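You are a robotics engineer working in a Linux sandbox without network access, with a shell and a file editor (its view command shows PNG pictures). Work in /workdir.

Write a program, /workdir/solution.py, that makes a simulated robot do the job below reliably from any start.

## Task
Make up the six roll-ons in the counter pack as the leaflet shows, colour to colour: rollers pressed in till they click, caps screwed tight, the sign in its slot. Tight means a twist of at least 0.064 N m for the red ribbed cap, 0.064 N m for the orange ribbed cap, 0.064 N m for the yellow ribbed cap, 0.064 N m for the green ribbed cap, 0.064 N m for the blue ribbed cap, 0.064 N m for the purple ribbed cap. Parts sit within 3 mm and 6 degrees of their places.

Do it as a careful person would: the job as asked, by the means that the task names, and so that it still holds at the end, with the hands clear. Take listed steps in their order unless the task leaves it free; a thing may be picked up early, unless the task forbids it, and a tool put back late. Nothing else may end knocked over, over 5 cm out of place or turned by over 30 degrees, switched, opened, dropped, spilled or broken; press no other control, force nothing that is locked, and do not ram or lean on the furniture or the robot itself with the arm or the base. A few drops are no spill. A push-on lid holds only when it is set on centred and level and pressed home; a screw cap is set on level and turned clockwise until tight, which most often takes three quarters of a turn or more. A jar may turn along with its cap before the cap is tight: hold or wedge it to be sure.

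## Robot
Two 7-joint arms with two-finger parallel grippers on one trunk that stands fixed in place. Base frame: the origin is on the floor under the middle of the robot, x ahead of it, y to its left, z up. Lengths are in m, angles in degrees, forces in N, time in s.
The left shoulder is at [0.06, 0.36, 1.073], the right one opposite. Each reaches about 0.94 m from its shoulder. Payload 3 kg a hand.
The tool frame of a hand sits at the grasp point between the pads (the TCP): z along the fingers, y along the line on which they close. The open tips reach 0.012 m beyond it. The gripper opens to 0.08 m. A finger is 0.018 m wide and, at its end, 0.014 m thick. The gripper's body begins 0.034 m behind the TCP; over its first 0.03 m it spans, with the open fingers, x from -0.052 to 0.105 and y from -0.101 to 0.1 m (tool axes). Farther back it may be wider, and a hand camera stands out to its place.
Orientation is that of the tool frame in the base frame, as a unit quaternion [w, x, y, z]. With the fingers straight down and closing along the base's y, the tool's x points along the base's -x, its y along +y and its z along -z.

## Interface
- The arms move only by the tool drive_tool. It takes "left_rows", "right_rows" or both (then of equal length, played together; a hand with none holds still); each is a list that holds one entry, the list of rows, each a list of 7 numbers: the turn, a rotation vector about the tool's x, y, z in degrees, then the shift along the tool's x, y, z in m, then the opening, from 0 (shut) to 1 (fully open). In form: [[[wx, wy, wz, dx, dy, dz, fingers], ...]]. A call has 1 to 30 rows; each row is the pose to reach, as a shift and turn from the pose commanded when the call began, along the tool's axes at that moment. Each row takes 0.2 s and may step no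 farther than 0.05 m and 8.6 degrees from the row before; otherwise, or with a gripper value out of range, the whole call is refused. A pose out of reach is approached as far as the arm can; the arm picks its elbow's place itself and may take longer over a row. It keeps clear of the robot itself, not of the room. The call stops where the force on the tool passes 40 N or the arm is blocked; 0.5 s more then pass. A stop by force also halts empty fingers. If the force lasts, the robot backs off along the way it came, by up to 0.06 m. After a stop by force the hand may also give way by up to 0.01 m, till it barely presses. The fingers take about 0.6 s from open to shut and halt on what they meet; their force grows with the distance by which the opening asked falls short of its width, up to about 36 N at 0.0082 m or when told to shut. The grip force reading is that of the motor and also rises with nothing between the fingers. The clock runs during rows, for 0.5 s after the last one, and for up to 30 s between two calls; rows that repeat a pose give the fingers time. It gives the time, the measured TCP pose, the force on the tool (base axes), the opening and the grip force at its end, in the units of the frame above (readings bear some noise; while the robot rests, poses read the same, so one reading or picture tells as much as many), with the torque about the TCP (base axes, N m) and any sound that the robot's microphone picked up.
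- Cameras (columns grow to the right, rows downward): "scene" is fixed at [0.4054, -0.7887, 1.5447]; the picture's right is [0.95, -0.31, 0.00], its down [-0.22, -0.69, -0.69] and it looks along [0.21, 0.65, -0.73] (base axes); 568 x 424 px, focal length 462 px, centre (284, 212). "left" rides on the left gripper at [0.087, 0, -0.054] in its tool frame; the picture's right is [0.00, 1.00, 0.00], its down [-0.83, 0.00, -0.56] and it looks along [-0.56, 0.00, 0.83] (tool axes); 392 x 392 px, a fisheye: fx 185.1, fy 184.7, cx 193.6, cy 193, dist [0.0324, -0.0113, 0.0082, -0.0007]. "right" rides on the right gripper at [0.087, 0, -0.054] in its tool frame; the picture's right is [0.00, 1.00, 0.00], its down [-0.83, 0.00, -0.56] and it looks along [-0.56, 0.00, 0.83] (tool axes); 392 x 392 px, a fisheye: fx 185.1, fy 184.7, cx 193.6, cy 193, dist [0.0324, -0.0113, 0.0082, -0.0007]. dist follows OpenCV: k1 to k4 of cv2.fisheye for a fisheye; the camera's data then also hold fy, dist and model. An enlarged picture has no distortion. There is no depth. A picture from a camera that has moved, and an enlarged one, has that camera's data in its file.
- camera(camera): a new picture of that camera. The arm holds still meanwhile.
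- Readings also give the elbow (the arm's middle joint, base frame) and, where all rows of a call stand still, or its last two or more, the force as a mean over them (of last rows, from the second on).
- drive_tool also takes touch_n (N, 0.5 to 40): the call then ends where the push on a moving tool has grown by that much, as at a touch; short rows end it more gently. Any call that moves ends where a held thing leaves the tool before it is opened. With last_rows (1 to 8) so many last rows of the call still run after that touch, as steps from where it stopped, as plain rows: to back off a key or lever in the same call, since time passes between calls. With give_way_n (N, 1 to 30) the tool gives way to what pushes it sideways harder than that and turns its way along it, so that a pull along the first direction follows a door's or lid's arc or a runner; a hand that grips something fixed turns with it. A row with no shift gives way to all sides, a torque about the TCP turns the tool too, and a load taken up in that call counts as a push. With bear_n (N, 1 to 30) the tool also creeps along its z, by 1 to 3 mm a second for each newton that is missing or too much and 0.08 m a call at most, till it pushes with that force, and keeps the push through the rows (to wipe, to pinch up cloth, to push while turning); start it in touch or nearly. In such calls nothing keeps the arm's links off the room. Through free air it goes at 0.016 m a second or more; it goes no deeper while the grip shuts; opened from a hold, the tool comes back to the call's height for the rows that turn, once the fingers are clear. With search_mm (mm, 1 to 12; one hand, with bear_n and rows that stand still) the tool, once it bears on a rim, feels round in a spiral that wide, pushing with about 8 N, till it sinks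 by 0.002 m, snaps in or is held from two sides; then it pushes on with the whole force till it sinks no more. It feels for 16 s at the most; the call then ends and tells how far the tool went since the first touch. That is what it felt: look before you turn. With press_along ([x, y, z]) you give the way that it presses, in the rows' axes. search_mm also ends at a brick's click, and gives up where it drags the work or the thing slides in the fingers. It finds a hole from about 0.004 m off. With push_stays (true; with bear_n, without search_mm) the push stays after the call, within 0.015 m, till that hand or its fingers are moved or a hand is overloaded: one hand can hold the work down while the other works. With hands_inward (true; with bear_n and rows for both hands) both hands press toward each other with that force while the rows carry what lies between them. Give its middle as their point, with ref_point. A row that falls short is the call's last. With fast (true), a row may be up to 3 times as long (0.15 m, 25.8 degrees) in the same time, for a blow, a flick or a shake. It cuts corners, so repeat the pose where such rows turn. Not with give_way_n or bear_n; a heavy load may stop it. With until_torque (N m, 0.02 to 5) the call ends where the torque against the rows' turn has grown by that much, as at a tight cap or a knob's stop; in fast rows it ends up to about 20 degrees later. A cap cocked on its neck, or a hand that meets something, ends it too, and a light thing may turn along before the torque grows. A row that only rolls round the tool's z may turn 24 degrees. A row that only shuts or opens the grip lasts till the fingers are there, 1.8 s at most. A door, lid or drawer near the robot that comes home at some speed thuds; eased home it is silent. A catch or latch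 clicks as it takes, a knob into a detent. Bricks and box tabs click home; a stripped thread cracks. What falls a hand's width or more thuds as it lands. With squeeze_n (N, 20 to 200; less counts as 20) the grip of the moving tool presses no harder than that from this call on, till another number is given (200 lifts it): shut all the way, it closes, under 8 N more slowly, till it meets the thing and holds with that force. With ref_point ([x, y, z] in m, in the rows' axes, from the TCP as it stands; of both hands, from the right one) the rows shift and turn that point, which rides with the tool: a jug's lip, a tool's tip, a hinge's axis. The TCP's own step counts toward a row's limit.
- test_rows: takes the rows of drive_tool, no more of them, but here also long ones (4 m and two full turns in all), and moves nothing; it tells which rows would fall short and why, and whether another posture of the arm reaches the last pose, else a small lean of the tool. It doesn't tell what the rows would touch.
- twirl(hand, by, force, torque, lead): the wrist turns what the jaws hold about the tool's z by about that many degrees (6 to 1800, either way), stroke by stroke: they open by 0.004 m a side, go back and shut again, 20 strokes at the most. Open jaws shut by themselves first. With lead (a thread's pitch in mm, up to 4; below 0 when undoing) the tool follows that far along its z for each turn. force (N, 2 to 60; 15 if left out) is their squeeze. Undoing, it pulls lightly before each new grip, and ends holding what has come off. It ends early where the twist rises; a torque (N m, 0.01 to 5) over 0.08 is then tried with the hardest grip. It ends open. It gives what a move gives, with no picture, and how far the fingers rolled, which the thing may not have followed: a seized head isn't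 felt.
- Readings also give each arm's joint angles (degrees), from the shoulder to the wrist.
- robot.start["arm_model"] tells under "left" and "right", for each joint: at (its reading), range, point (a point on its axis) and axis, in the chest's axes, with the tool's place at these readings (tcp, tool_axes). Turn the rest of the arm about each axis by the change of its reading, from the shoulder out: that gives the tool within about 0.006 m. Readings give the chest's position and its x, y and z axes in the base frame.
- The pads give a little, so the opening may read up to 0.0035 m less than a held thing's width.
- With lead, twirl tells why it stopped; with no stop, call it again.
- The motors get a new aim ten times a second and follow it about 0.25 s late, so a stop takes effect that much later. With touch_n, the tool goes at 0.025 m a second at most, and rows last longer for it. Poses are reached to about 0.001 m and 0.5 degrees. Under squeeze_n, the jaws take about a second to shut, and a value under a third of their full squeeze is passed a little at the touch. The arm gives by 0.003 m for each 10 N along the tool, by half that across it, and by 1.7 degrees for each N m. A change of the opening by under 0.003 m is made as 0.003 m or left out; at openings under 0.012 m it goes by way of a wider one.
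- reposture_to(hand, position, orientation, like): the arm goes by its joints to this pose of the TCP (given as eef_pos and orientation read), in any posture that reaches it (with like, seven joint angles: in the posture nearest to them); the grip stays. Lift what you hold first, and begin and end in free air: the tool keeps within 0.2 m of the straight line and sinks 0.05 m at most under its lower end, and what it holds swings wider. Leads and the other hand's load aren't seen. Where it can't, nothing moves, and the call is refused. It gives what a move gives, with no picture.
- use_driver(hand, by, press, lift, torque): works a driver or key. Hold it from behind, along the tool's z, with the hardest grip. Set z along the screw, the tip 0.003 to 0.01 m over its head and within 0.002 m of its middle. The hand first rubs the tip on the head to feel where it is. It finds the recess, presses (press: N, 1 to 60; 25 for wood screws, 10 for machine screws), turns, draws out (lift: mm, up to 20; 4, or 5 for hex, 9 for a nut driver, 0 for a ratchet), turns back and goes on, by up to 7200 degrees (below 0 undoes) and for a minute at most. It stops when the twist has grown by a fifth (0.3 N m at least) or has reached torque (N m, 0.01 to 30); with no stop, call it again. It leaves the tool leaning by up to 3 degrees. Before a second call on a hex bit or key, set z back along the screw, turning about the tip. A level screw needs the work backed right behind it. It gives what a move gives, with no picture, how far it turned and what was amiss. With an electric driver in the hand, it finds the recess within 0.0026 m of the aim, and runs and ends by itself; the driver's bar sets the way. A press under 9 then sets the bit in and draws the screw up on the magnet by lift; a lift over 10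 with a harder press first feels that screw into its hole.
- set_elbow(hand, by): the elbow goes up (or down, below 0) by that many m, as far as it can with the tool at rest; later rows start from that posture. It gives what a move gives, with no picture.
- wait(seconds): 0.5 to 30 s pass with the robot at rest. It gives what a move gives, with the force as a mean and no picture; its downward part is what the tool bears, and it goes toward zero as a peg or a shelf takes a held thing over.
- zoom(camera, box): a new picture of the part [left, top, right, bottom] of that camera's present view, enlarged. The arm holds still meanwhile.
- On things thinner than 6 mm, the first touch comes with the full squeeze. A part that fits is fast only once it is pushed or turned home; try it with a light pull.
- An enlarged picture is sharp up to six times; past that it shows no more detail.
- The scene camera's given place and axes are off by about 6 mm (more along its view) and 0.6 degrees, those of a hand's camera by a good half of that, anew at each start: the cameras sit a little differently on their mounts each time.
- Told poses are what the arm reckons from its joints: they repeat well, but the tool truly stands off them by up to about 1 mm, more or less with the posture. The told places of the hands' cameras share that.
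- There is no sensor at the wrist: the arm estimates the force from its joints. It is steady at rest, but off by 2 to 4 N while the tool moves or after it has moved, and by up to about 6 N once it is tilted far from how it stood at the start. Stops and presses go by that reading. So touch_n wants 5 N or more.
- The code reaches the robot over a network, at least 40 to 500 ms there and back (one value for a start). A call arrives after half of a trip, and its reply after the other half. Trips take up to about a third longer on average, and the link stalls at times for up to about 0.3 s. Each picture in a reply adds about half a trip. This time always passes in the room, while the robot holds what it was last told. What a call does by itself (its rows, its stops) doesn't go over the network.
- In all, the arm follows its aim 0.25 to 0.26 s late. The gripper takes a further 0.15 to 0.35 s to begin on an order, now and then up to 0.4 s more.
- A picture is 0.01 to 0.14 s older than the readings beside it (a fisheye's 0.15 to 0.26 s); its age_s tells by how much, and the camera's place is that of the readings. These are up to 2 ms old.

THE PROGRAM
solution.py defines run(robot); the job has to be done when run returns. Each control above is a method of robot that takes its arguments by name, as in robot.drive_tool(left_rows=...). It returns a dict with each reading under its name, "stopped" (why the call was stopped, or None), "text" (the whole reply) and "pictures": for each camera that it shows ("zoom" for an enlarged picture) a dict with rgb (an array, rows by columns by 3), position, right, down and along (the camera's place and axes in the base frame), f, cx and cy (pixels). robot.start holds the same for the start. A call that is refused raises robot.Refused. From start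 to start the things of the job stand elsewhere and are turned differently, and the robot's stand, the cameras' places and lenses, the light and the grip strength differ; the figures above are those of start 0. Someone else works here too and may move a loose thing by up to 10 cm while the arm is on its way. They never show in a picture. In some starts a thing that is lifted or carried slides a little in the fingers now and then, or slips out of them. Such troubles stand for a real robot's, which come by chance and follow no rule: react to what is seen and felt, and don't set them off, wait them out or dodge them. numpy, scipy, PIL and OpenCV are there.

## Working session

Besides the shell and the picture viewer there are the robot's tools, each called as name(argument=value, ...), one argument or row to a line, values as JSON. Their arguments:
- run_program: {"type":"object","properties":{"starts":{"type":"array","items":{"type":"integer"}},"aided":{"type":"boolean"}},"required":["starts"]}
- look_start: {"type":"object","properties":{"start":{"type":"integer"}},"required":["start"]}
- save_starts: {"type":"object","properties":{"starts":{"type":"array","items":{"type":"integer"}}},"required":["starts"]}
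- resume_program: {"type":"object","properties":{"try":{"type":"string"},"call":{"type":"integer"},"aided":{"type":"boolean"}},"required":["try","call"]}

Start 0 reads:
t: 0.0
left_eef_pos: [0.5967, 0.1239, 1.0516]
left_orientation: [0.0, 0.0, 1.0, 0.0]
left_force: [0.0, 0.0, 0.0]
left_moment: [0.0, 0.0, 0.0]
left_opening: 0.08
left_grasp_force: 0.1
left_joint angles: [19.0, 7.6, 5.0, 111.9, -0.8, 60.6, 24.3]
left_elbow: [0.1742, 0.3131, 1.3749]
right_eef_pos: [0.4789, -0.3544, 1.0161]
right_orientation: [0.0, 0.0, 1.0, 0.0]
right_force: [0.0, 0.0, 0.0]
right_moment: [0.0, 0.0, 0.0]
right_opening: 0.08
right_grasp_force: 0.1
right_joint angles: [-1.0, -18.2, 1.8, 146.9, 0.7, 51.3, 0.2]
right_elbow: [0.0398, -0.3568, 1.399]
chest position: [0.0, 0.0, 1.0728]
chest axes: [[1.0, 0.0, 0.0], [0.0, 1.0, 0.0], [0.0, 0.0, 1.0]]
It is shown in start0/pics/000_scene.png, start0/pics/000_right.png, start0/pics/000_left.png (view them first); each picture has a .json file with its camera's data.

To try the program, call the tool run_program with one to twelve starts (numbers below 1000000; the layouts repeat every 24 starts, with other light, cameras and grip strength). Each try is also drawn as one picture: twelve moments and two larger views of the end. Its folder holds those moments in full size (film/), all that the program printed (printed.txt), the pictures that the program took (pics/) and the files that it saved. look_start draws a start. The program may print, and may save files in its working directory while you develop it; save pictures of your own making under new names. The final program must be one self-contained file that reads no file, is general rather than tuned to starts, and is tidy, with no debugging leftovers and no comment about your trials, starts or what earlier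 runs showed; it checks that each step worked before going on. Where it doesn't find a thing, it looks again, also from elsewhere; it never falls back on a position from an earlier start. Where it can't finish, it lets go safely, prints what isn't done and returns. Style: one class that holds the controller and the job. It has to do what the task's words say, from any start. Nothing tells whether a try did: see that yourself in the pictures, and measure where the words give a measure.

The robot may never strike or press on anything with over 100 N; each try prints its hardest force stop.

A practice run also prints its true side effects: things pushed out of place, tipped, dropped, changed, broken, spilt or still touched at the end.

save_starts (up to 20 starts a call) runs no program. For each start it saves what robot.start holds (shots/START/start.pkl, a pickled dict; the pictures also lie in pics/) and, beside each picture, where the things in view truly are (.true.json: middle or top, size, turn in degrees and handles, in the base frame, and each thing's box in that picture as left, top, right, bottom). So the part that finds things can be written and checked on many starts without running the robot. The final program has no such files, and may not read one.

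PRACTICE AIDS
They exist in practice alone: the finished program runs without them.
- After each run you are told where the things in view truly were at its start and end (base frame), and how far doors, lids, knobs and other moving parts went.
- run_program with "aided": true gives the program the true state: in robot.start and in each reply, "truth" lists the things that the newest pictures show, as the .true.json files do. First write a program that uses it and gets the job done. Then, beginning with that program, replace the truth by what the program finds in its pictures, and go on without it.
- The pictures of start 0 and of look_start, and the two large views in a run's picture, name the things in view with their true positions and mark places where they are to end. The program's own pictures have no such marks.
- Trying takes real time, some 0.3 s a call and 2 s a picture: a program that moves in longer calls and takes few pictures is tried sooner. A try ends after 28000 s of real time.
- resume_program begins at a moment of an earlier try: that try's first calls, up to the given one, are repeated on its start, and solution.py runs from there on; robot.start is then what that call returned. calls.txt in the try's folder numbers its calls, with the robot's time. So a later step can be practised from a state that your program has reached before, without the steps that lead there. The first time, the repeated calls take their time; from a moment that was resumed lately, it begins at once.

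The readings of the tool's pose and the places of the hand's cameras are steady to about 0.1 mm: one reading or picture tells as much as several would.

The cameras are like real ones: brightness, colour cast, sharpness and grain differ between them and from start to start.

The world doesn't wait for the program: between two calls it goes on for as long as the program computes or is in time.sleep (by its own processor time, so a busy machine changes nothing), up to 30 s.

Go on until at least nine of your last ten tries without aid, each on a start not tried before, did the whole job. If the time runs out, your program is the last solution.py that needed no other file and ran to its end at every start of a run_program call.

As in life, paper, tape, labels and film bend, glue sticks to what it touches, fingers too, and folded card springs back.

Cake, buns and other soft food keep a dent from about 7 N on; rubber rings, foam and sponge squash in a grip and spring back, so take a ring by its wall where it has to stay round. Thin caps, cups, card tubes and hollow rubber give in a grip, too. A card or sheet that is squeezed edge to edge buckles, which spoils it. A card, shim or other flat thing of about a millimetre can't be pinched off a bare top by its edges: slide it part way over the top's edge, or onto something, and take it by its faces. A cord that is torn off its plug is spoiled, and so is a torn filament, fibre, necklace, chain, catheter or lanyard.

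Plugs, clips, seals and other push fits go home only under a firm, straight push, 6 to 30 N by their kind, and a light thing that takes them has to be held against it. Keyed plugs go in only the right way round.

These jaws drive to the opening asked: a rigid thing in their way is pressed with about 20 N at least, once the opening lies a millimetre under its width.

```bash
cd /workdir; ls -laR . | head -50; nproc; free -g; python3 -c "import cv2, numpy, scipy; print(cv2.__version__, numpy.__version__, scipy.__version__)"
```

```text
.:
total 16
drwxr-xr-x  4 agent agent 4096 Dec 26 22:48 .
drwxr-xr-x 22 root  root  4096 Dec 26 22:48 ..
drwxr-xr-x  2 agent agent 4096 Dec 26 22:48 pics
drwxr-xr-x  3 agent agent 4096 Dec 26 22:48 start0

./pics:
total 8
drwxr-xr-x 2 agent agent 4096 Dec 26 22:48 .
drwxr-xr-x 4 agent agent 4096 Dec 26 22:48 ..

./start0:
total 12
drwxr-xr-x 3 agent agent 4096 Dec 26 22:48 .
drwxr-xr-x 4 agent agent 4096 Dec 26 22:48 ..
drwxr-xr-x 2 agent agent 4096 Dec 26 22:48 pics

./start0/pics:
total 864
drwxr-xr-x 2 agent agent   4096 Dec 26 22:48 .
drwxr-xr-x 3 agent agent   4096 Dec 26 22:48 ..
-rw-r--r-- 1 agent agent    272 Jan  1  1970 000_left.json
-rw-r--r-- 1 agent agent 249890 Jan  1  1970 000_left.png
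-rw-r--r-- 1 agent agent    273 Jan  1  1970 000_right.json
-rw-r--r-- 1 agent agent 202052 Jan  1  1970 000_right.png
-rw-r--r-- 1 agent agent    199 Jan  1  1970 000_scene.json
-rw-r--r-- 1 agent agent 402618 Jan  1  1970 000_scene.png
2
               total        used        free      shared  buff/cache   available
Mem:               3           0           3           0           0           3
Swap:              0           0           0
4.12.0 2.3.5 1.16.1
```

View /workdir/start0/pics/000_scene.png

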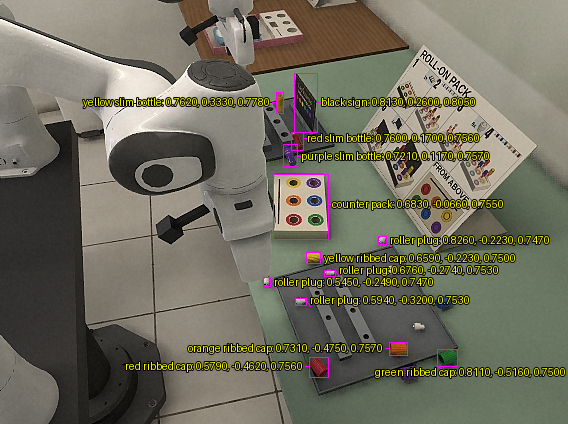

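View /workdir/start0/pics/000_right.png

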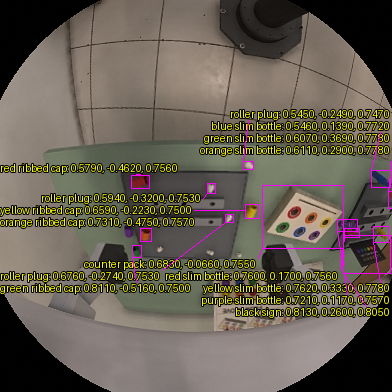

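View /workdir/start0/pics/000_left.png

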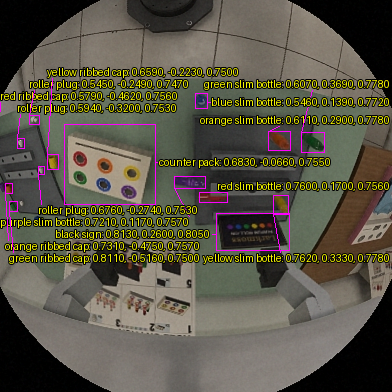

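save_starts(
  starts=[0,1,2,3,4,5,6,7,8,9,10,11],
)

```text
shots/0: start.pkl, pics/000_scene.true.json, pics/000_right.true.json, pics/000_left.true.json
shots/1: start.pkl, pics/000_scene.true.json, pics/000_right.true.json, pics/000_left.true.json
shots/2: start.pkl, pics/000_scene.true.json, pics/000_right.true.json, pics/000_left.true.json
shots/3: start.pkl, pics/000_scene.true.json, pics/000_right.true.json, pics/000_left.true.json
shots/4: start.pkl, pics/000_scene.true.json, pics/000_right.true.json, pics/000_left.true.json
shots/5: start.pkl, pics/000_scene.true.json, pics/000_right.true.json, pics/000_left.true.json
shots/6: start.pkl, pics/000_scene.true.json, pics/000_right.true.json, pics/000_left.true.json
shots/7: start.pkl, pics/000_scene.true.json, pics/000_right.true.json, pics/000_left.true.json
shots/8: start.pkl, pics/000_scene.true.json, pics/000_right.true.json, pics/000_left.true.json
shots/9: start.pkl, pics/000_scene.true.json, pics/000_right.true.json, pics/000_left.true.json
shots/10: start.pkl, pics/000_scene.true.json, pics/000_right.true.json, pics/000_left.true.json
shots/11: start.pkl, pics/000_scene.true.json, pics/000_right.true.json, pics/000_left.true.json
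```

```bash
cd /workdir; cat start0/pics/*.json; ls -R shots | head -40; which gcc g++ cc; python3 --version; pip list 2>/dev/null
```

```text
{"position": [0.51, 0.1237, 1.1055], "right": [-0.0003, 1.0, -0.0007], "down": [0.8267, 0.0006, 0.5627], "along": [0.5627, -0.0005, -0.8267], "f": 185.1, "cx": 193.6, "cy": 193.0, "fy": 184.7, "dist": [0.0324, -0.0113, 0.0082, -0.0007], "model": "fisheye", "age_s": 0.209}{"position": [0.3922, -0.3547, 1.0697], "right": [-0.0007, 1.0, -0.0012], "down": [0.827, 0.0012, 0.5622], "along": [0.5622, -0.0006, -0.827], "f": 185.1, "cx": 193.6, "cy": 193.0, "fy": 184.7, "dist": [0.0324, -0.0113, 0.0082, -0.0007], "model": "fisheye", "age_s": 0.239}{"position": [0.4054, -0.7887, 1.5447], "right": [0.9511, -0.3089, 0.0], "down": [-0.2241, -0.6898, -0.6885], "along": [0.2127, 0.6548, -0.7253], "f": 462.5, "cx": 284.0, "cy": 212.0, "age_s": 0.074}shots:
0
1
10
11
2
3
4
5
6
7
8
9

shots/0:
pics
start.pkl

shots/0/pics:
000_left.json
000_left.png
000_left.true.json
000_right.json
000_right.png
000_right.true.json
000_scene.json
000_scene.png
000_scene.true.json

shots/1:
pics
start.pkl

shots/1/pics:
000_left.json
000_left.png
000_left.true.json
000_right.json
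000_right.png
000_right.true.json
Python 3.13.15which: no gcc in (/usr/local/sbin:/usr/local/bin:/usr/sbin:/usr/bin:/sbin:/bin)
which: no g++ in (/usr/local/sbin:/usr/local/bin:/usr/sbin:/usr/bin:/sbin:/bin)
which: no cc in (/usr/local/sbin:/usr/local/bin:/usr/sbin:/usr/bin:/sbin:/bin)
```

save_starts(
  starts=[12,13,14,15,16,17,18,19,20,21,22,23],
)

```text
shots/12: start.pkl, pics/000_scene.true.json, pics/000_right.true.json, pics/000_left.true.json
shots/13: start.pkl, pics/000_scene.true.json, pics/000_right.true.json, pics/000_left.true.json
shots/14: start.pkl, pics/000_scene.true.json, pics/000_right.true.json, pics/000_left.true.json
shots/15: start.pkl, pics/000_scene.true.json, pics/000_right.true.json, pics/000_left.true.json
shots/16: start.pkl, pics/000_scene.true.json, pics/000_right.true.json, pics/000_left.true.json
shots/17: start.pkl, pics/000_scene.true.json, pics/000_right.true.json, pics/000_left.true.json
shots/18: start.pkl, pics/000_scene.true.json, pics/000_right.true.json, pics/000_left.true.json
shots/19: start.pkl, pics/000_scene.true.json, pics/000_right.true.json, pics/000_left.true.json
shots/20: start.pkl, pics/000_scene.true.json, pics/000_right.true.json, pics/000_left.true.json
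shots/21: start.pkl, pics/000_scene.true.json, pics/000_right.true.json, pics/000_left.true.json
shots/22: start.pkl, pics/000_scene.true.json, pics/000_right.true.json, pics/000_left.true.json
shots/23: start.pkl, pics/000_scene.true.json, pics/000_right.true.json, pics/000_left.true.json
```

```bash
cd /workdir; cat shots/0/pics/000_scene.true.json; echo; cat shots/0/pics/000_left.true.json; echo; python3 -c "
import pickle
d=pickle.load(open('shots/0/start.pkl','rb'))
for k,v in d.items():
    if k=='pictures':
        for c,p in v.items(): print(c,{a:(b.shape if hasattr(b,'shape') and b.ndim>1 else b) for a,b in p.items()})
    else: print(k,':',v)
"
```

```text
{"time_s": 0.0, "things": [{"name": "counter pack", "centre": [0.683, -0.066, 0.755], "size": [0.19, 0.124, 0.03], "yaw": 71.0, "tilt": 0, "foot_top_z": [0.74, 0.77], "box": [273, 174, 328, 239]}, {"name": "red slim bottle", "centre": [0.76, 0.17, 0.756], "size": [0.02, 0.02, 0.064], "yaw": 178.0, "tilt": 90, "foot_top_z": [0.744, 0.767], "box": [291, 132, 303, 150]}, {"name": "orange slim bottle", "centre": [0.611, 0.29, 0.778], "size": [0.02, 0.02, 0.064], "yaw": -165.0, "tilt": 0, "foot_top_z": [0.746, 0.81]}, {"name": "yellow slim bottle", "centre": [0.762, 0.333, 0.778], "size": [0.02, 0.02, 0.064], "yaw": 135.0, "tilt": 0, "foot_top_z": [0.746, 0.81], "box": [276, 92, 283, 113]}, {"name": "green slim bottle", "centre": [0.607, 0.369, 0.778], "size": [0.02, 0.02, 0.064], "yaw": 92.0, "tilt": 0, "foot_top_z": [0.746, 0.81]}, {"name": "blue slim bottle", "centre": [0.546, 0.139, 0.772], "size": [0.02, 0.02, 0.064], "yaw": 137.0, "tilt": 0, "foot_top_z": [0.74, 0.804]}, {"name": "purple slim bottle", "centre": [0.721, 0.117, 0.757], "size": [0.02, 0.02, 0.064], "yaw": -21.0, "tilt": 75, "foot_top_z": [0.736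, 0.779], "box": [283, 144, 297, 166]}, {"name": "black sign", "centre": [0.813, 0.26, 0.805], "size": [0.15, 0.003, 0.115], "yaw": -89.0, "tilt": 3, "foot_top_z": [0.748, 0.863], "box": [294, 73, 317, 132]}, {"name": "roller plug", "centre": [0.594, -0.32, 0.753], "size": [0.014, 0.014, 0.021], "yaw": 84.0, "tilt": 90, "foot_top_z": [0.743, 0.763], "box": [295, 298, 306, 305]}, {"name": "red ribbed cap", "centre": [0.579, -0.462, 0.756], "size": [0.021, 0.021, 0.028], "yaw": -164.0, "tilt": 90, "foot_top_z": [0.745, 0.768], "box": [309, 357, 328, 377]}, {"name": "roller plug", "centre": [0.826, -0.223, 0.747], "size": [0.014, 0.014, 0.021], "yaw": 122.0, "tilt": 90, "foot_top_z": [0.737, 0.757], "box": [378, 236, 386, 244]}, {"name": "orange ribbed cap", "centre": [0.731, -0.475, 0.757], "size": [0.021, 0.021, 0.028], "yaw": -111.0, "tilt": 90, "foot_top_z": [0.745, 0.768], "box": [389, 342, 407, 355]}, {"name": "roller plug", "centre": [0.545, -0.249, 0.747], "size": [0.014, 0.014, 0.021], "yaw": 64.0, "tilt": 90, "foot_top_z": [0.74, 0.754], "box": [263, 277, 270, 286]}, {"name": "yellow ribbed cap", "centre": [0.659, -0.223, 0.75], "size": [0.021, 0.021, 0.028], "yaw": 170.0, "tilt": 90, "foot_top_z": [0.74, 0.761], "box": [306, 252, 320, 263]}, {"name": "roller plug", "centre": [0.676, -0.274, 0.753], "size": [0.014, 0.014, 0.021], "yaw": -108.0, "tilt": 90, "foot_top_z": [0.745, 0.761], "box": [324, 270, 335, 276]}, {"name": "green ribbed cap", "centre": [0.811, -0.516, 0.75], "size": [0.021, 0.021, 0.028], "yaw": 95.0, "tilt": 90, "foot_top_z": [0.74, 0.761], "box": [437, 349, 457, 366]}]}
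{"time_s": 0.0, "things": [{"name": "counter pack", "centre": [0.683, -0.066, 0.755], "size": [0.19, 0.124, 0.03], "yaw": 71.0, "tilt": 0, "foot_top_z": [0.74, 0.77], "box": [64, 124, 155, 204]}, {"name": "red slim bottle", "centre": [0.76, 0.17, 0.756], "size": [0.02, 0.02, 0.064], "yaw": 178.0, "tilt": 90, "foot_top_z": [0.744, 0.767], "box": [199, 192, 227, 202]}, {"name": "orange slim bottle", "centre": [0.611, 0.29, 0.778], "size": [0.02, 0.02, 0.064], "yaw": -165.0, "tilt": 0, "foot_top_z": [0.746, 0.81], "box": [268, 131, 290, 150]}, {"name": "yellow slim bottle", "centre": [0.762, 0.333, 0.778], "size": [0.02, 0.02, 0.064], "yaw": 135.0, "tilt": 0, "foot_top_z": [0.746, 0.81], "box": [273, 195, 288, 214]}, {"name": "green slim bottle", "centre": [0.607, 0.369, 0.778], "size": [0.02, 0.02, 0.064], "yaw": 92.0, "tilt": 0, "foot_top_z": [0.746, 0.81], "box": [301, 132, 324, 152]}, {"name": "blue slim bottle", "centre": [0.546, 0.139, 0.772], "size": [0.02, 0.02, 0.064], "yaw": 137.0, "tilt": 0, "foot_top_z": [0.74, 0.804], "box": [195, 93, 207, 108]}, {"name": "purple slim bottle", "centre": [0.721, 0.117, 0.757], "size": [0.02, 0.02, 0.064], "yaw": -21.0, "tilt": 75, "foot_top_z": [0.736, 0.779], "box": [174, 176, 205, 188]}, {"name": "black sign", "centre": [0.813, 0.26, 0.805], "size": [0.15, 0.003, 0.115], "yaw": -89.0, "tilt": 3, "foot_top_z": [0.748, 0.863], "box": [216, 213, 289, 250]}, {"name": "roller plug", "centre": [0.594, -0.32, 0.753], "size": [0.014, 0.014, 0.021], "yaw": 84.0, "tilt": 90, "foot_top_z": [0.743, 0.763], "box": [17, 138, 24, 148]}, {"name": "red ribbed cap", "centre": [0.579, -0.462, 0.756], "size": [0.021, 0.021, 0.028], "yaw": -164.0, "tilt": 90, "foot_top_z": [0.745, 0.768], "box": [-13, 139, -2, 151]}, {"name": "roller plug", "centre":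 [0.826, -0.223, 0.747], "size": [0.014, 0.014, 0.021], "yaw": 122.0, "tilt": 90, "foot_top_z": [0.737, 0.757]}, {"name": "orange ribbed cap", "centre": [0.731, -0.475, 0.757], "size": [0.021, 0.021, 0.028], "yaw": -111.0, "tilt": 90, "foot_top_z": [0.745, 0.768], "box": [5, 183, 12, 193]}, {"name": "roller plug", "centre": [0.545, -0.249, 0.747], "size": [0.014, 0.014, 0.021], "yaw": 64.0, "tilt": 90, "foot_top_z": [0.74, 0.754], "box": [29, 115, 39, 124]}, {"name": "yellow ribbed cap", "centre": [0.659, -0.223, 0.75], "size": [0.021, 0.021, 0.028], "yaw": 170.0, "tilt": 90, "foot_top_z": [0.74, 0.761], "box": [47, 154, 58, 169]}, {"name": "roller plug", "centre": [0.676, -0.274, 0.753], "size": [0.014, 0.014, 0.021], "yaw": -108.0, "tilt": 90, "foot_top_z": [0.745, 0.761], "box": [38, 166, 44, 174]}, {"name": "green ribbed cap", "centre": [0.811, -0.516, 0.75], "size": [0.021, 0.021, 0.028], "yaw": 95.0, "tilt": 90, "foot_top_z": [0.74, 0.761], "box": [9, 201, 17, 211]}]}
stopped : None
text : t: 0.0
left_eef_pos: [0.5967, 0.1239, 1.0516]
left_orientation: [0.0, 0.0, 1.0, 0.0]
left_force: [0.0, 0.0, 0.0]
left_moment: [0.0, 0.0, 0.0]
left_opening: 0.08
left_grasp_force: 0.1
left_joint angles: [19.0, 7.6, 5.0, 111.9, -0.8, 60.6, 24.3]
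left_elbow: [0.1742, 0.3131, 1.3749]
right_eef_pos: [0.4789, -0.3544, 1.0161]
right_orientation: [0.0, 0.0, 1.0, 0.0]
right_force: [0.0, 0.0, 0.0]
right_moment: [0.0, 0.0, 0.0]
right_opening: 0.08
right_grasp_force: 0.1
right_joint angles: [-1.0, -18.2, 1.8, 146.9, 0.7, 51.3, 0.2]
right_elbow: [0.0398, -0.3568, 1.399]
chest position: [0.0, 0.0, 1.0728]
chest axes: [[1.0, 0.0, 0.0], [0.0, 1.0, 0.0], [0.0, 0.0, 1.0]]
t : 0.0
left_eef_pos : [0.5967, 0.1239, 1.0516]
left_orientation : [0.0, 0.0, 1.0, 0.0]
left_force : [0.0, 0.0, 0.0]
left_moment : [0.0, 0.0, 0.0]
left_opening : 0.08
left_grasp_force : 0.1
left_joint angles : [19.0, 7.6, 5.0, 111.9, -0.8, 60.6, 24.3]
left_elbow : [0.1742, 0.3131, 1.3749]
right_eef_pos : [0.4789, -0.3544, 1.0161]
right_orientation : [0.0, 0.0, 1.0, 0.0]
right_force : [0.0, 0.0, 0.0]
right_moment : [0.0, 0.0, 0.0]
right_opening : 0.08
right_grasp_force : 0.1
right_joint angles : [-1.0, -18.2, 1.8, 146.9, 0.7, 51.3, 0.2]
right_elbow : [0.0398, -0.3568, 1.399]
chest position : [0.0, 0.0, 1.0728]
chest axes : [[1.0, 0.0, 0.0], [0.0, 1.0, 0.0], [0.0, 0.0, 1.0]]
scene {'position': array([ 0.4054, -0.7887,  1.5447]), 'right': array([ 0.9511, -0.3089,  0.    ]), 'down': array([-0.2241, -0.6898, -0.6885]), 'along': array([ 0.2127,  0.6548, -0.7253]), 'f': 462.5, 'cx': 284.0, 'cy': 212.0, 'age_s': 0.074, 'rgb': (424, 568, 3)}
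right {'position': array([ 0.3922, -0.3547,  1.0697]), 'right': array([-7.0e-04,  1.0e+00, -1.2e-03]), 'down': array([0.827 , 0.0012, 0.5622]), 'along': array([ 5.622e-01, -6.000e-04, -8.270e-01]), 'f': 185.1, 'cx': 193.6, 'cy': 193.0, 'fy': 184.7, 'dist': array([ 0.0324, -0.0113,  0.0082, -0.0007]), 'model': 'fisheye', 'age_s': 0.239, 'rgb': (392, 392, 3)}
left {'position': array([0.51  , 0.1237, 1.1055]), 'right': array([-3.e-04,  1.e+00, -7.e-04]), 'down': array([8.267e-01, 6.000e-04, 5.627e-01]), 'along': array([ 5.627e-01, -5.000e-04, -8.267e-01]), 'f': 185.1, 'cx': 193.6, 'cy': 193.0, 'fy': 184.7, 'dist': array([ 0.0324, -0.0113,  0.0082, -0.0007]), 'model': 'fisheye', 'age_s': 0.209, 'rgb': (392, 392, 3)}
arm_model : {'left': {'at': [18.99, 7.56, 4.96, 111.9, -0.76, 60.58, 24.29], 'range': [[-164.0, 164.0], [-99.0, 99.0], [-164.0, 164.0], [6.0, 174.0], [-164.0, 164.0], [-33.0, 179.0], [-209.0, 119.0]], 'point': [[0.06, 0.36, 0.0], [0.06, 0.36, 0.0], [0.0993, 0.3465, 0.3133], [0.174, 0.3132, 0.3024], [0.5163, 0.1601, 0.1856], [0.5163, 0.1601, 0.1856], [0.5965, 0.1239, 0.0786]], 'axis': [[0.0, 0.0, -1.0], [0.3254, 0.9456, 0.0], [-0.1244, 0.0428, -0.9913], [0.4052, 0.9142, -0.0114], [-0.794, 0.358, 0.4913], [0.4111, 0.9116, 0.0002], [-0.0001, -0.0002, 1.0]], 'slides': [False, False, False, False, False, False, False], 'tcp': [0.5965, 0.1239, -0.0214], 'tool_axes': [[-1.0, -0.0002, -0.0001], [-0.0002, 1.0, 0.0002], [0.0001, 0.0002, -1.0]]}, 'right': {'at': [-1.01, -18.2, 1.76, 146.89, 0.68, 51.34, 0.19], 'range': [[-164.0, 164.0], [-99.0, 99.0], [-164.0, 164.0], [6.0, 174.0], [-164.0, 164.0], [-33.0, 179.0], [-209.0, 119.0]], 'point': [[0.06, -0.36, 0.0], [0.06, -0.36, 0.0], [-0.0387, -0.3583, 0.3002], [0.0397, -0.3571, 0.3259], [0.391, -0.3547, 0.1503], [0.391, -0.3547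, 0.1503], [0.4789, -0.3544, 0.0432]], 'axis': [[0.0, 0.0, 1.0], [0.0176, 0.9998, 0.0], [-0.3123, 0.0055, 0.95], [-0.0115, 0.9999, -0.0096], [0.7805, 0.003, -0.6252], [-0.0041, 1.0, -0.0003], [-0.0005, -0.0003, -1.0]], 'slides': [False, False, False, False, False, False, False], 'tcp': [0.4789, -0.3544, -0.0568], 'tool_axes': [[-1.0, -0.0007, 0.0005], [-0.0007, 1.0, -0.0003], [-0.0005, -0.0003, -1.0]]}}
```

```bash
cd /workdir; mkdir -p tmp; cat > tmp/ov.py <<'E'
import json,pickle,numpy as np,cv2
for s in range(24):
    T={}
    for c in ['scene','left','right']:
        for t in json.load(open(f'shots/{s}/pics/000_{c}.true.json'))['things']:
            T[(t['name'],tuple(t['centre']))]=t
    d=pickle.load(open(f'shots/{s}/start.pkl','rb'))
    print('== ',s,d['left_eef_pos'],d['right_eef_pos'],d['chest position'],d['pictures']['scene']['position'],d['pictures']['scene']['along'])
    for k in sorted(T):
        t=T[k]; print('   ',t['name'],t['centre'],t['size'] if 'pack' in t['name'] or 'sign' in t['name'] or s<2 else '',t['yaw'],t['tilt'],t['foot_top_z'], {a:b for a,b in t.items() if a not in('name','centre','size','yaw','tilt','foot_top_z','box')} or '')
E
python3 tmp/ov.py | head -150
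python3 - <<'E'
import cv2,numpy as np
for k in range(4):
    ims=[cv2.imread(f'/workdir/shots/{s}/pics/000_scene.png') for s in range(k*6,k*6+6)]
    cv2.imwrite(f'/workdir/tmp/sc{k}.png',np.vstack([np.hstack(ims[:3]),np.hstack(ims[3:])]))
E
```

```text
==  0 [0.5967, 0.1239, 1.0516] [0.4789, -0.3544, 1.0161] [0.0, 0.0, 1.0728] [ 0.4054 -0.7887  1.5447] [ 0.2127  0.6548 -0.7253]
    black sign [0.813, 0.26, 0.805] [0.15, 0.003, 0.115] -89.0 3 [0.748, 0.863] 
    blue slim bottle [0.546, 0.139, 0.772] [0.02, 0.02, 0.064] 137.0 0 [0.74, 0.804] 
    counter pack [0.683, -0.066, 0.755] [0.19, 0.124, 0.03] 71.0 0 [0.74, 0.77] 
    green ribbed cap [0.811, -0.516, 0.75] [0.021, 0.021, 0.028] 95.0 90 [0.74, 0.761] 
    green slim bottle [0.607, 0.369, 0.778] [0.02, 0.02, 0.064] 92.0 0 [0.746, 0.81] 
    orange ribbed cap [0.731, -0.475, 0.757] [0.021, 0.021, 0.028] -111.0 90 [0.745, 0.768] 
    orange slim bottle [0.611, 0.29, 0.778] [0.02, 0.02, 0.064] -165.0 0 [0.746, 0.81] 
    purple slim bottle [0.721, 0.117, 0.757] [0.02, 0.02, 0.064] -21.0 75 [0.736, 0.779] 
    red ribbed cap [0.579, -0.462, 0.756] [0.021, 0.021, 0.028] -164.0 90 [0.745, 0.768] 
    red slim bottle [0.76, 0.17, 0.756] [0.02, 0.02, 0.064] 178.0 90 [0.744, 0.767] 
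    roller plug [0.545, -0.249, 0.747] [0.014, 0.014, 0.021] 64.0 90 [0.74, 0.754] 
    roller plug [0.594, -0.32, 0.753] [0.014, 0.014, 0.021] 84.0 90 [0.743, 0.763] 
    roller plug [0.676, -0.274, 0.753] [0.014, 0.014, 0.021] -108.0 90 [0.745, 0.761] 
    roller plug [0.826, -0.223, 0.747] [0.014, 0.014, 0.021] 122.0 90 [0.737, 0.757] 
    yellow ribbed cap [0.659, -0.223, 0.75] [0.021, 0.021, 0.028] 170.0 90 [0.74, 0.761] 
    yellow slim bottle [0.762, 0.333, 0.778] [0.02, 0.02, 0.064] 135.0 0 [0.746, 0.81] 
==  1 [0.5942, 0.2342, 1.067] [0.5023, -0.1667, 1.0705] [0.0001, -0.0002, 1.0729] [ 0.0949 -0.4129  1.9455] [ 0.4229  0.4045 -0.8109]
    black sign [0.851, 0.435, 0.805] [0.15, 0.003, 0.115] -90.0 3 [0.748, 0.863] 
    blue slim bottle [0.739, 0.335, 0.778] [0.02, 0.02, 0.064] 81.0 0 [0.746, 0.81] 
    counter pack [0.8, 0.139, 0.755] [0.19, 0.124, 0.03] 72.0 0 [0.74, 0.77] 
    green ribbed cap [0.762, -0.324, 0.75] [0.021, 0.021, 0.028] -58.0 90 [0.74, 0.761] 
    green slim bottle [0.655, 0.413, 0.778] [0.02, 0.02, 0.064] 123.0 0 [0.746, 0.81] 
    orange ribbed cap [0.805, -0.084, 0.757] [0.021, 0.021, 0.028] -175.0 90 [0.742, 0.771] 
    orange slim bottle [0.596, 0.434, 0.772] [0.02, 0.02, 0.064] -155.0 0 [0.74, 0.804] 
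    purple slim bottle [0.659, 0.374, 0.778] [0.02, 0.02, 0.064] -56.0 0 [0.746, 0.81] 
    red ribbed cap [0.586, -0.045, 0.75] [0.021, 0.021, 0.028] -110.0 90 [0.737, 0.763] 
    red slim bottle [0.913, 0.488, 0.772] [0.02, 0.02, 0.064] 129.0 0 [0.74, 0.804] 
    roller plug [0.678, -0.29, 0.753] [0.014, 0.014, 0.021] 4.0 90 [0.745, 0.761] 
    roller plug [0.693, -0.075, 0.753] [0.014, 0.014, 0.021] 91.0 90 [0.743, 0.763] 
    roller plug [0.83, -0.224, 0.753] [0.014, 0.014, 0.021] 71.0 90 [0.745, 0.761] 
    roller plug [0.907, -0.247, 0.747] [0.014, 0.014, 0.021] 5.0 90 [0.74, 0.754] 
    yellow ribbed cap [0.764, -0.213, 0.757] [0.021, 0.021, 0.028] 180.0 90 [0.742, 0.771] 
    yellow slim bottle [0.626, 0.351, 0.756] [0.02, 0.02, 0.064] 2.0 90 [0.745, 0.767] 
==  2 [0.5068, 0.1516, 1.0788] [0.5081, -0.2351, 1.0672] [-0.0001, 0.0001, 1.0731] [ 0.4701 -0.4811  1.6783] [ 0.2488  0.441  -0.8623]
    black sign [0.788, 0.433, 0.805] [0.15, 0.003, 0.115] -78.0 3 [0.748, 0.863] 
    blue slim bottle [0.767, 0.337, 0.778]  40.0 0 [0.746, 0.81] 
    counter pack [0.72, 0.092, 0.755] [0.19, 0.124, 0.03] -76.0 0 [0.74, 0.77] 
    green ribbed cap [0.545, -0.244, 0.75]  -126.0 90 [0.735, 0.765] 
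    green slim bottle [0.624, 0.357, 0.778]  -88.0 0 [0.746, 0.81] 
    orange ribbed cap [0.679, -0.334, 0.757]  -146.0 90 [0.746, 0.767] 
    orange slim bottle [0.62, 0.289, 0.778]  27.0 0 [0.746, 0.81] 
    purple slim bottle [0.61, 0.333, 0.765]  -25.0 71 [0.743, 0.787] 
    red ribbed cap [0.725, -0.197, 0.757]  12.0 90 [0.745, 0.768] 
    red slim bottle [0.589, 0.484, 0.778]  -121.0 0 [0.746, 0.81] 
    roller plug [0.595, -0.127, 0.753]  -177.0 90 [0.745, 0.761] 
    roller plug [0.607, -0.386, 0.747]  -172.0 90 [0.739, 0.755] 
    roller plug [0.802, -0.264, 0.753]  101.0 90 [0.745, 0.761] 
    roller plug [0.825, -0.321, 0.753]  -178.0 90 [0.745, 0.761] 
    yellow ribbed cap [0.923, -0.166, 0.75]  -151.0 90 [0.74, 0.761] 
    yellow slim bottle [0.771, 0.531, 0.756]  103.0 90 [0.742, 0.77] 
==  3 [0.5772, 0.1685, 1.0869] [0.6019, -0.2363, 1.0249] [-0.0001, 0.0001, 1.0731] [0.3977 1.0082 1.2236] [ 0.335  -0.8553 -0.3952]
    black sign [0.841, 0.436, 0.805] [0.15, 0.003, 0.115] -84.0 5 [0.748, 0.863] 
    blue slim bottle [0.717, 0.249, 0.772]  171.0 0 [0.74, 0.804] 
    counter pack [0.729, 0.082, 0.755] [0.19, 0.124, 0.03] -102.0 0 [0.74, 0.77] 
    green ribbed cap [0.651, -0.135, 0.757]  -151.0 90 [0.742, 0.771] 
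    green slim bottle [0.833, 0.553, 0.756]  -84.0 90 [0.746, 0.766] 
    orange ribbed cap [0.79, -0.206, 0.757]  -102.0 90 [0.745, 0.769] 
    orange slim bottle [0.834, 0.337, 0.778]  11.0 0 [0.746, 0.81] 
    purple slim bottle [0.766, 0.3, 0.782]  27.0 0 [0.75, 0.814] 
    red ribbed cap [0.927, -0.361, 0.75]  -5.0 90 [0.74, 0.761] 
    red slim bottle [0.804, 0.493, 0.778]  -17.0 0 [0.746, 0.81] 
    roller plug [0.602, -0.258, 0.747]  -52.0 90 [0.74, 0.754] 
    roller plug [0.665, -0.315, 0.753]  12.0 90 [0.745, 0.761] 
    roller plug [0.753, -0.114, 0.753]  -138.0 90 [0.745, 0.761] 
    roller plug [0.819, -0.124, 0.753]  -79.0 90 [0.745, 0.761] 
    roller plug [0.913, -0.226, 0.747]  -75.0 90 [0.739, 0.755] 
    yellow ribbed cap [0.719, -0.065, 0.75]  34.0 90 [0.735, 0.765] 
==  4 [0.5732, 0.3439, 1.0915] [0.4931, -0.1891, 1.0584] [-0.0001, -0.0, 1.0729] [ 0.1916 -0.6876  1.1947] [ 0.504   0.7735 -0.3842]
    black sign [0.813, 0.376, 0.805] [0.15, 0.003, 0.115] -88.0 3 [0.748, 0.863] 
    blue slim bottle [0.62, 0.377, 0.778]  84.0 0 [0.746, 0.81] 
    counter pack [0.79, 0.04, 0.755] [0.19, 0.124, 0.03] 71.0 0 [0.74, 0.77] 
    green ribbed cap [0.596, -0.163, 0.757]  -117.0 90 [0.742, 0.771] 
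    green slim bottle [0.657, 0.553, 0.75]  -174.0 90 [0.739, 0.761] 
    orange ribbed cap [0.651, -0.336, 0.757]  52.0 90 [0.744, 0.769] 
    orange slim bottle [0.64, 0.255, 0.778]  -142.0 0 [0.746, 0.81] 
    purple slim bottle [0.544, 0.336, 0.772]  176.0 0 [0.74, 0.804] 
    red ribbed cap [0.861, -0.142, 0.75]  -15.0 90 [0.737, 0.763] 
    red slim bottle [0.768, 0.399, 0.778]  54.0 0 [0.746, 0.81] 
    roller plug [0.543, -0.266, 0.747]  174.0 90 [0.74, 0.754] 
    roller plug [0.607, -0.11, 0.753]  28.0 90 [0.745, 0.761] 
    roller plug [0.654, -0.168, 0.753]  -17.0 90 [0.745, 0.761] 
    roller plug [0.731, -0.268, 0.753]  -2.0 90 [0.745, 0.761] 
    yellow ribbed cap [0.762, -0.186, 0.757]  -67.0 90 [0.746, 0.768] 
    yellow slim bottle [0.807, 0.271, 0.778]  71.0 0 [0.746, 0.81] 
==  5 [0.4632, 0.2958, 1.0829] [0.6275, -0.1394, 1.0634] [0.0, -0.0, 1.0732] [ 0.2689 -0.6089  1.885 ] [ 0.3578  0.511  -0.7815]
    black sign [0.82, 0.445, 0.805] [0.15, 0.003, 0.115] -104.0 3 [0.748, 0.863] 
    blue slim bottle [0.651, 0.542, 0.778]  43.0 0 [0.746, 0.81] 
    counter pack [0.648, 0.12, 0.755] [0.19, 0.124, 0.03] 166.0 0 [0.74, 0.77] 
    green ribbed cap [0.816, -0.15, 0.757]  107.0 90 [0.743, 0.771] 
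    green slim bottle [0.891, 0.393, 0.75]  -105.0 90 [0.738, 0.762] 
    orange ribbed cap [0.595, -0.082, 0.756]  -9.0 90 [0.743, 0.769] 
    orange slim bottle [0.728, 0.286, 0.772]  -41.0 0 [0.74, 0.804] 
    purple slim bottle [0.641, 0.462, 0.778]  46.0 0 [0.746, 0.81] 
    red ribbed cap [0.861, -0.267, 0.751]  -24.0 90 [0.737, 0.764] 
    red slim bottle [0.649, 0.31, 0.75]  -14.0 90 [0.738, 0.762] 
    roller plug [0.568, -0.027, 0.747]  -53.0 90 [0.74, 0.754] 
    roller plug [0.644, -0.03, 0.747]  141.0 90 [0.74, 0.754] 
    roller plug [0.725, -0.064, 0.753]  -62.0 90 [0.743, 0.763] 
    roller plug [0.902, -0.194, 0.747]  17.0 90 [0.738, 0.756] 
    yellow ribbed cap [0.754, -0.215, 0.757]  -116.0 90 [0.742, 0.771] 
    yellow slim bottle [0.607, 0.417, 0.756]  -17.0 90 [0.744, 0.768] 
==  6 [0.5365, 0.1869, 1.0073] [0.577, -0.2711, 1.0617] [0.0001, 0.0001, 1.0731] [ 0.4351 -0.8508  1.174 ] [ 0.2786  0.8832 -0.3773]
    black sign [0.857, 0.387, 0.805] [0.15, 0.003, 0.115] -98.0 3 [0.748, 0.863] 
    blue slim bottle [0.776, 0.29, 0.778]  56.0 0 [0.746, 0.81] 
    counter pack [0.814, 0.097, 0.755] [0.19, 0.124, 0.03] 147.0 0 [0.74, 0.77] 
    green ribbed cap [0.859, -0.333, 0.757]  -135.0 90 [0.746, 0.768] 
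    green slim bottle [0.628, 0.361, 0.778]  -59.0 0 [0.746, 0.81] 
    orange ribbed cap [0.636, -0.28, 0.757]  167.0 90 [0.745, 0.768] 
    orange slim bottle [0.642, 0.428, 0.778]  -108.0 0 [0.746, 0.81] 
    purple slim bottle [0.651, 0.319, 0.778]  -105.0 0 [0.746, 0.81] 
    red ribbed cap [0.782, -0.293, 0.757]  -57.0 90 [0.744, 0.769] 
    red slim bottle [0.811, 0.377, 0.778]  23.0 0 [0.746, 0.81] 
    roller plug [0.74, -0.418, 0.747]  96.0 90 [0.74, 0.754] 
    roller plug [0.744, -0.117, 0.747]  -25.0 90 [0.737, 0.757] 
    roller plug [0.776, -0.17, 0.753]  -88.0 90 [0.745, 0.761] 
    roller plug [0.841, -0.225, 0.753]  -64.0 90 [0.745, 0.761] 
    yellow ribbed cap [0.649, -0.337, 0.757]  146.0 90 [0.742, 0.771] 
    yellow slim bottle [0.707, 0.237, 0.75]  171.0 90 [0.736, 0.764] 
==  7 [0.6541, 0.2435, 1.0106] [0.4932, -0.272, 0.9981] [-0.0, -0.0002, 1.073] [0.3105 0.7725 1.4816] [ 0.3703 -0.6586 -0.6551]
    black sign [0.779, 0.439, 0.805] [0.15, 0.003, 0.115] -87.0 3 [0.748, 0.863] 
    blue slim bottle [0.73, 0.346, 0.778]  6.0 0 [0.746, 0.81] 
    counter pack [0.731, 0.075, 0.755] [0.19, 0.124, 0.03] -16.0 0 [0.74, 0.77] 
    green ribbed cap [0.641, -0.334, 0.757]  -174.0 90 [0.745, 0.768] 
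    green slim bottle [0.597, 0.32, 0.756]  -77.0 90 [0.742, 0.77] 
    orange ribbed cap [0.581, -0.222, 0.757]  -2.0 90 [0.745, 0.768] 
    orange slim bottle [0.863, 0.441, 0.772]  31.0 0 [0.74, 0.804] 
    purple slim bottle [0.587, 0.397, 0.778]  -87.0 0 [0.746, 0.81] 
    red ribbed cap [0.714, -0.317, 0.756]  46.0 90 [0.743, 0.769] 
    red slim bottle [0.874, 0.338, 0.75]  -85.0 90 [0.738, 0.762] 
    roller plug [0.606, -0.21, 0.753]  178.0 90 [0.743, 0.763] 
    roller plug [0.685, -0.374, 0.747]  -36.0 90 [0.74, 0.754] 
    roller plug [0.732, -0.166, 0.753]  166.0 90 [0.745, 0.761] 
    roller plug [0.749, -0.316, 0.753]  156.0 90 [0.745, 0.761] 
    yellow ribbed cap [0.594, -0.115, 0.756]  26.0 90 [0.743, 0.769] 
    yellow slim bottle [0.738, 0.256, 0.772]  34.0 0 [0.74, 0.804] 
==  8 [0.6195, 0.2477, 1.0859] [0.5387, -0.1789, 1.0317] [-0.0001, 0.0001, 1.0729] [ 0.699  -0.7197  1.4022] [-0.1305  0.7705 -0.6239]
    black sign [0.786, 0.441, 0.805] [0.15, 0.003, 0.115] -98.0 3 [0.748, 0.863] 
    blue slim bottle [0.872, 0.435, 0.75]  80.0 90 [0.738, 0.762] 
    counter pack [0.726, 0.095, 0.755] [0.19, 0.124, 0.03] -66.0 0 [0.74, 0.77] 
    green ribbed cap [0.719, -0.326, 0.75]  -171.0 90 [0.74, 0.761] 
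    green slim bottle [0.557, 0.392, 0.756]  -7.0 90 [0.744, 0.768] 
    orange ribbed cap [0.659, -0.077, 0.757]  -162.0 90 [0.742, 0.771] 
    orange slim bottle [0.756, 0.458, 0.778]  -100.0 0 [0.746, 0.81] 
    purple slim bottle [0.801, 0.55, 0.778]  159.0 0 [0.746, 0.81] 
    red ribbed cap [0.807, -0.267, 0.757]  114.0 90 [0.742, 0.771] 
    red slim bottle [0.73, 0.559, 0.778]  108.0 0 [0.746, 0.81] 
    roller plug [0.544, -0.209, 0.747]  -143.0 90 [0.74, 0.754] 
    roller plug [0.563, -0.337, 0.747]  69.0 90 [0.737, 0.757] 
    roller plug [0.593, -0.17, 0.753]  -64.0 90 [0.745, 0.761] Traceback (most recent call last):
  File "/workdir/tmp/ov.py", line 10, in <module>
    t=T[k]; print('   ',t['name'],t['centre'],t['size'] if 'pack' in t['name'] or 'sign' in t['name'] or s<2 else '',t['yaw'],t['tilt'],t['foot_top_z'], {a:b for a,b in t.items() if a not in('name','centre','size','yaw','tilt','foot_top_z','box')} or '')
            ~~~~~^^^^^^^^^^^^^^^^^^^^^^^^^^^^^^^^^^^^^^^^^^^^^^^^^^^^^^^^^^^^^^^^^^^^^^^^^^^^^^^^^^^^^^^^^^^^^^^^^^^^^^^^^^^^^^^^^^^^^^^^^^^^^^^^^^^^^^^^^^^^^^^^^^^^^^^^^^^^^^^^^^^^^^^^^^^^^^^^^^^^^^^^^^^^^^^^^^^^^^^^^^^^^^^^^^^^^^^^^^^^^^^^^^^^^^^^^^^^^
BrokenPipeError: [Errno 32] Broken pipe
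```

View /workdir/tmp/sc0.png

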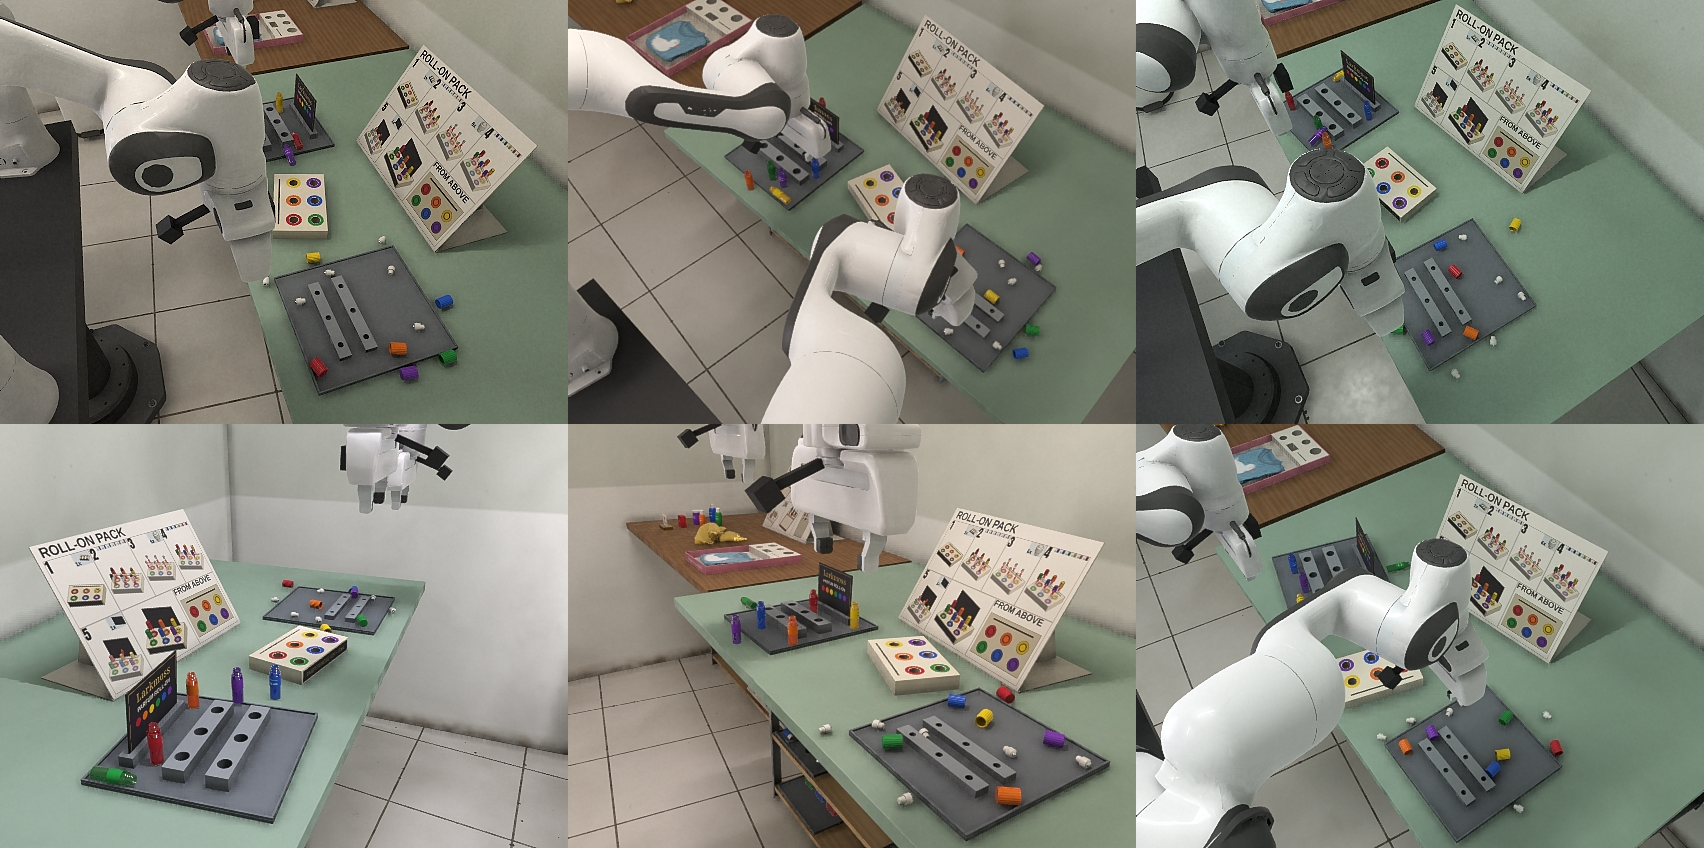

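```bash
cd /workdir; cat > solution.py <<'E'
import numpy as np, json
from scipy.spatial.transform import Rotation as Rot
def run(robot):
    print(json.dumps(robot.start.get('truth'),default=str))
    print([m for m in dir(robot) if not m.startswith('_')])
    r=robot.zoom(camera='scene',box=[20,80,250,280])
    print(r['text'], r.keys(), {k:v for k,v in r['pictures']['zoom'].items() if k!='rgb'}, r['pictures']['zoom']['rgb'].shape)
    print(json.dumps(r.get('truth'),default=str))
    r=robot.zoom(camera='scene',box=[30,90,140,190])
    r=robot.zoom(camera='scene',box=[120,80,230,180])
    r=robot.zoom(camera='scene',box=[60,170,180,280])
    r=robot.zoom(camera='scene',box=[150,140,250,230])
    r=robot.zoom(camera='scene',box=[240,180,360,270])
    r=robot.zoom(camera='scene',box=[70,220,330,410])
    r=robot.zoom(camera='left',box=[60,60,330,260])
    print(r['text'], r.keys(), {k:v for k,v in r['pictures']['zoom'].items() if k!='rgb'}, r['pictures']['zoom']['rgb'].shape)
    r=robot.zoom(camera='right',box=[100,100,260,260])
    print(r['text'], r.keys(), {k:v for k,v in r['pictures']['zoom'].items() if k!='rgb'}, r['pictures']['zoom']['rgb'].shape)
    r=robot.drive_tool(left_rows=[[[0,0,0,0,0,0.02,1]]])
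    print(r['text'], r.keys(), r['pictures'].keys())
E
```

```text
(no output)
```

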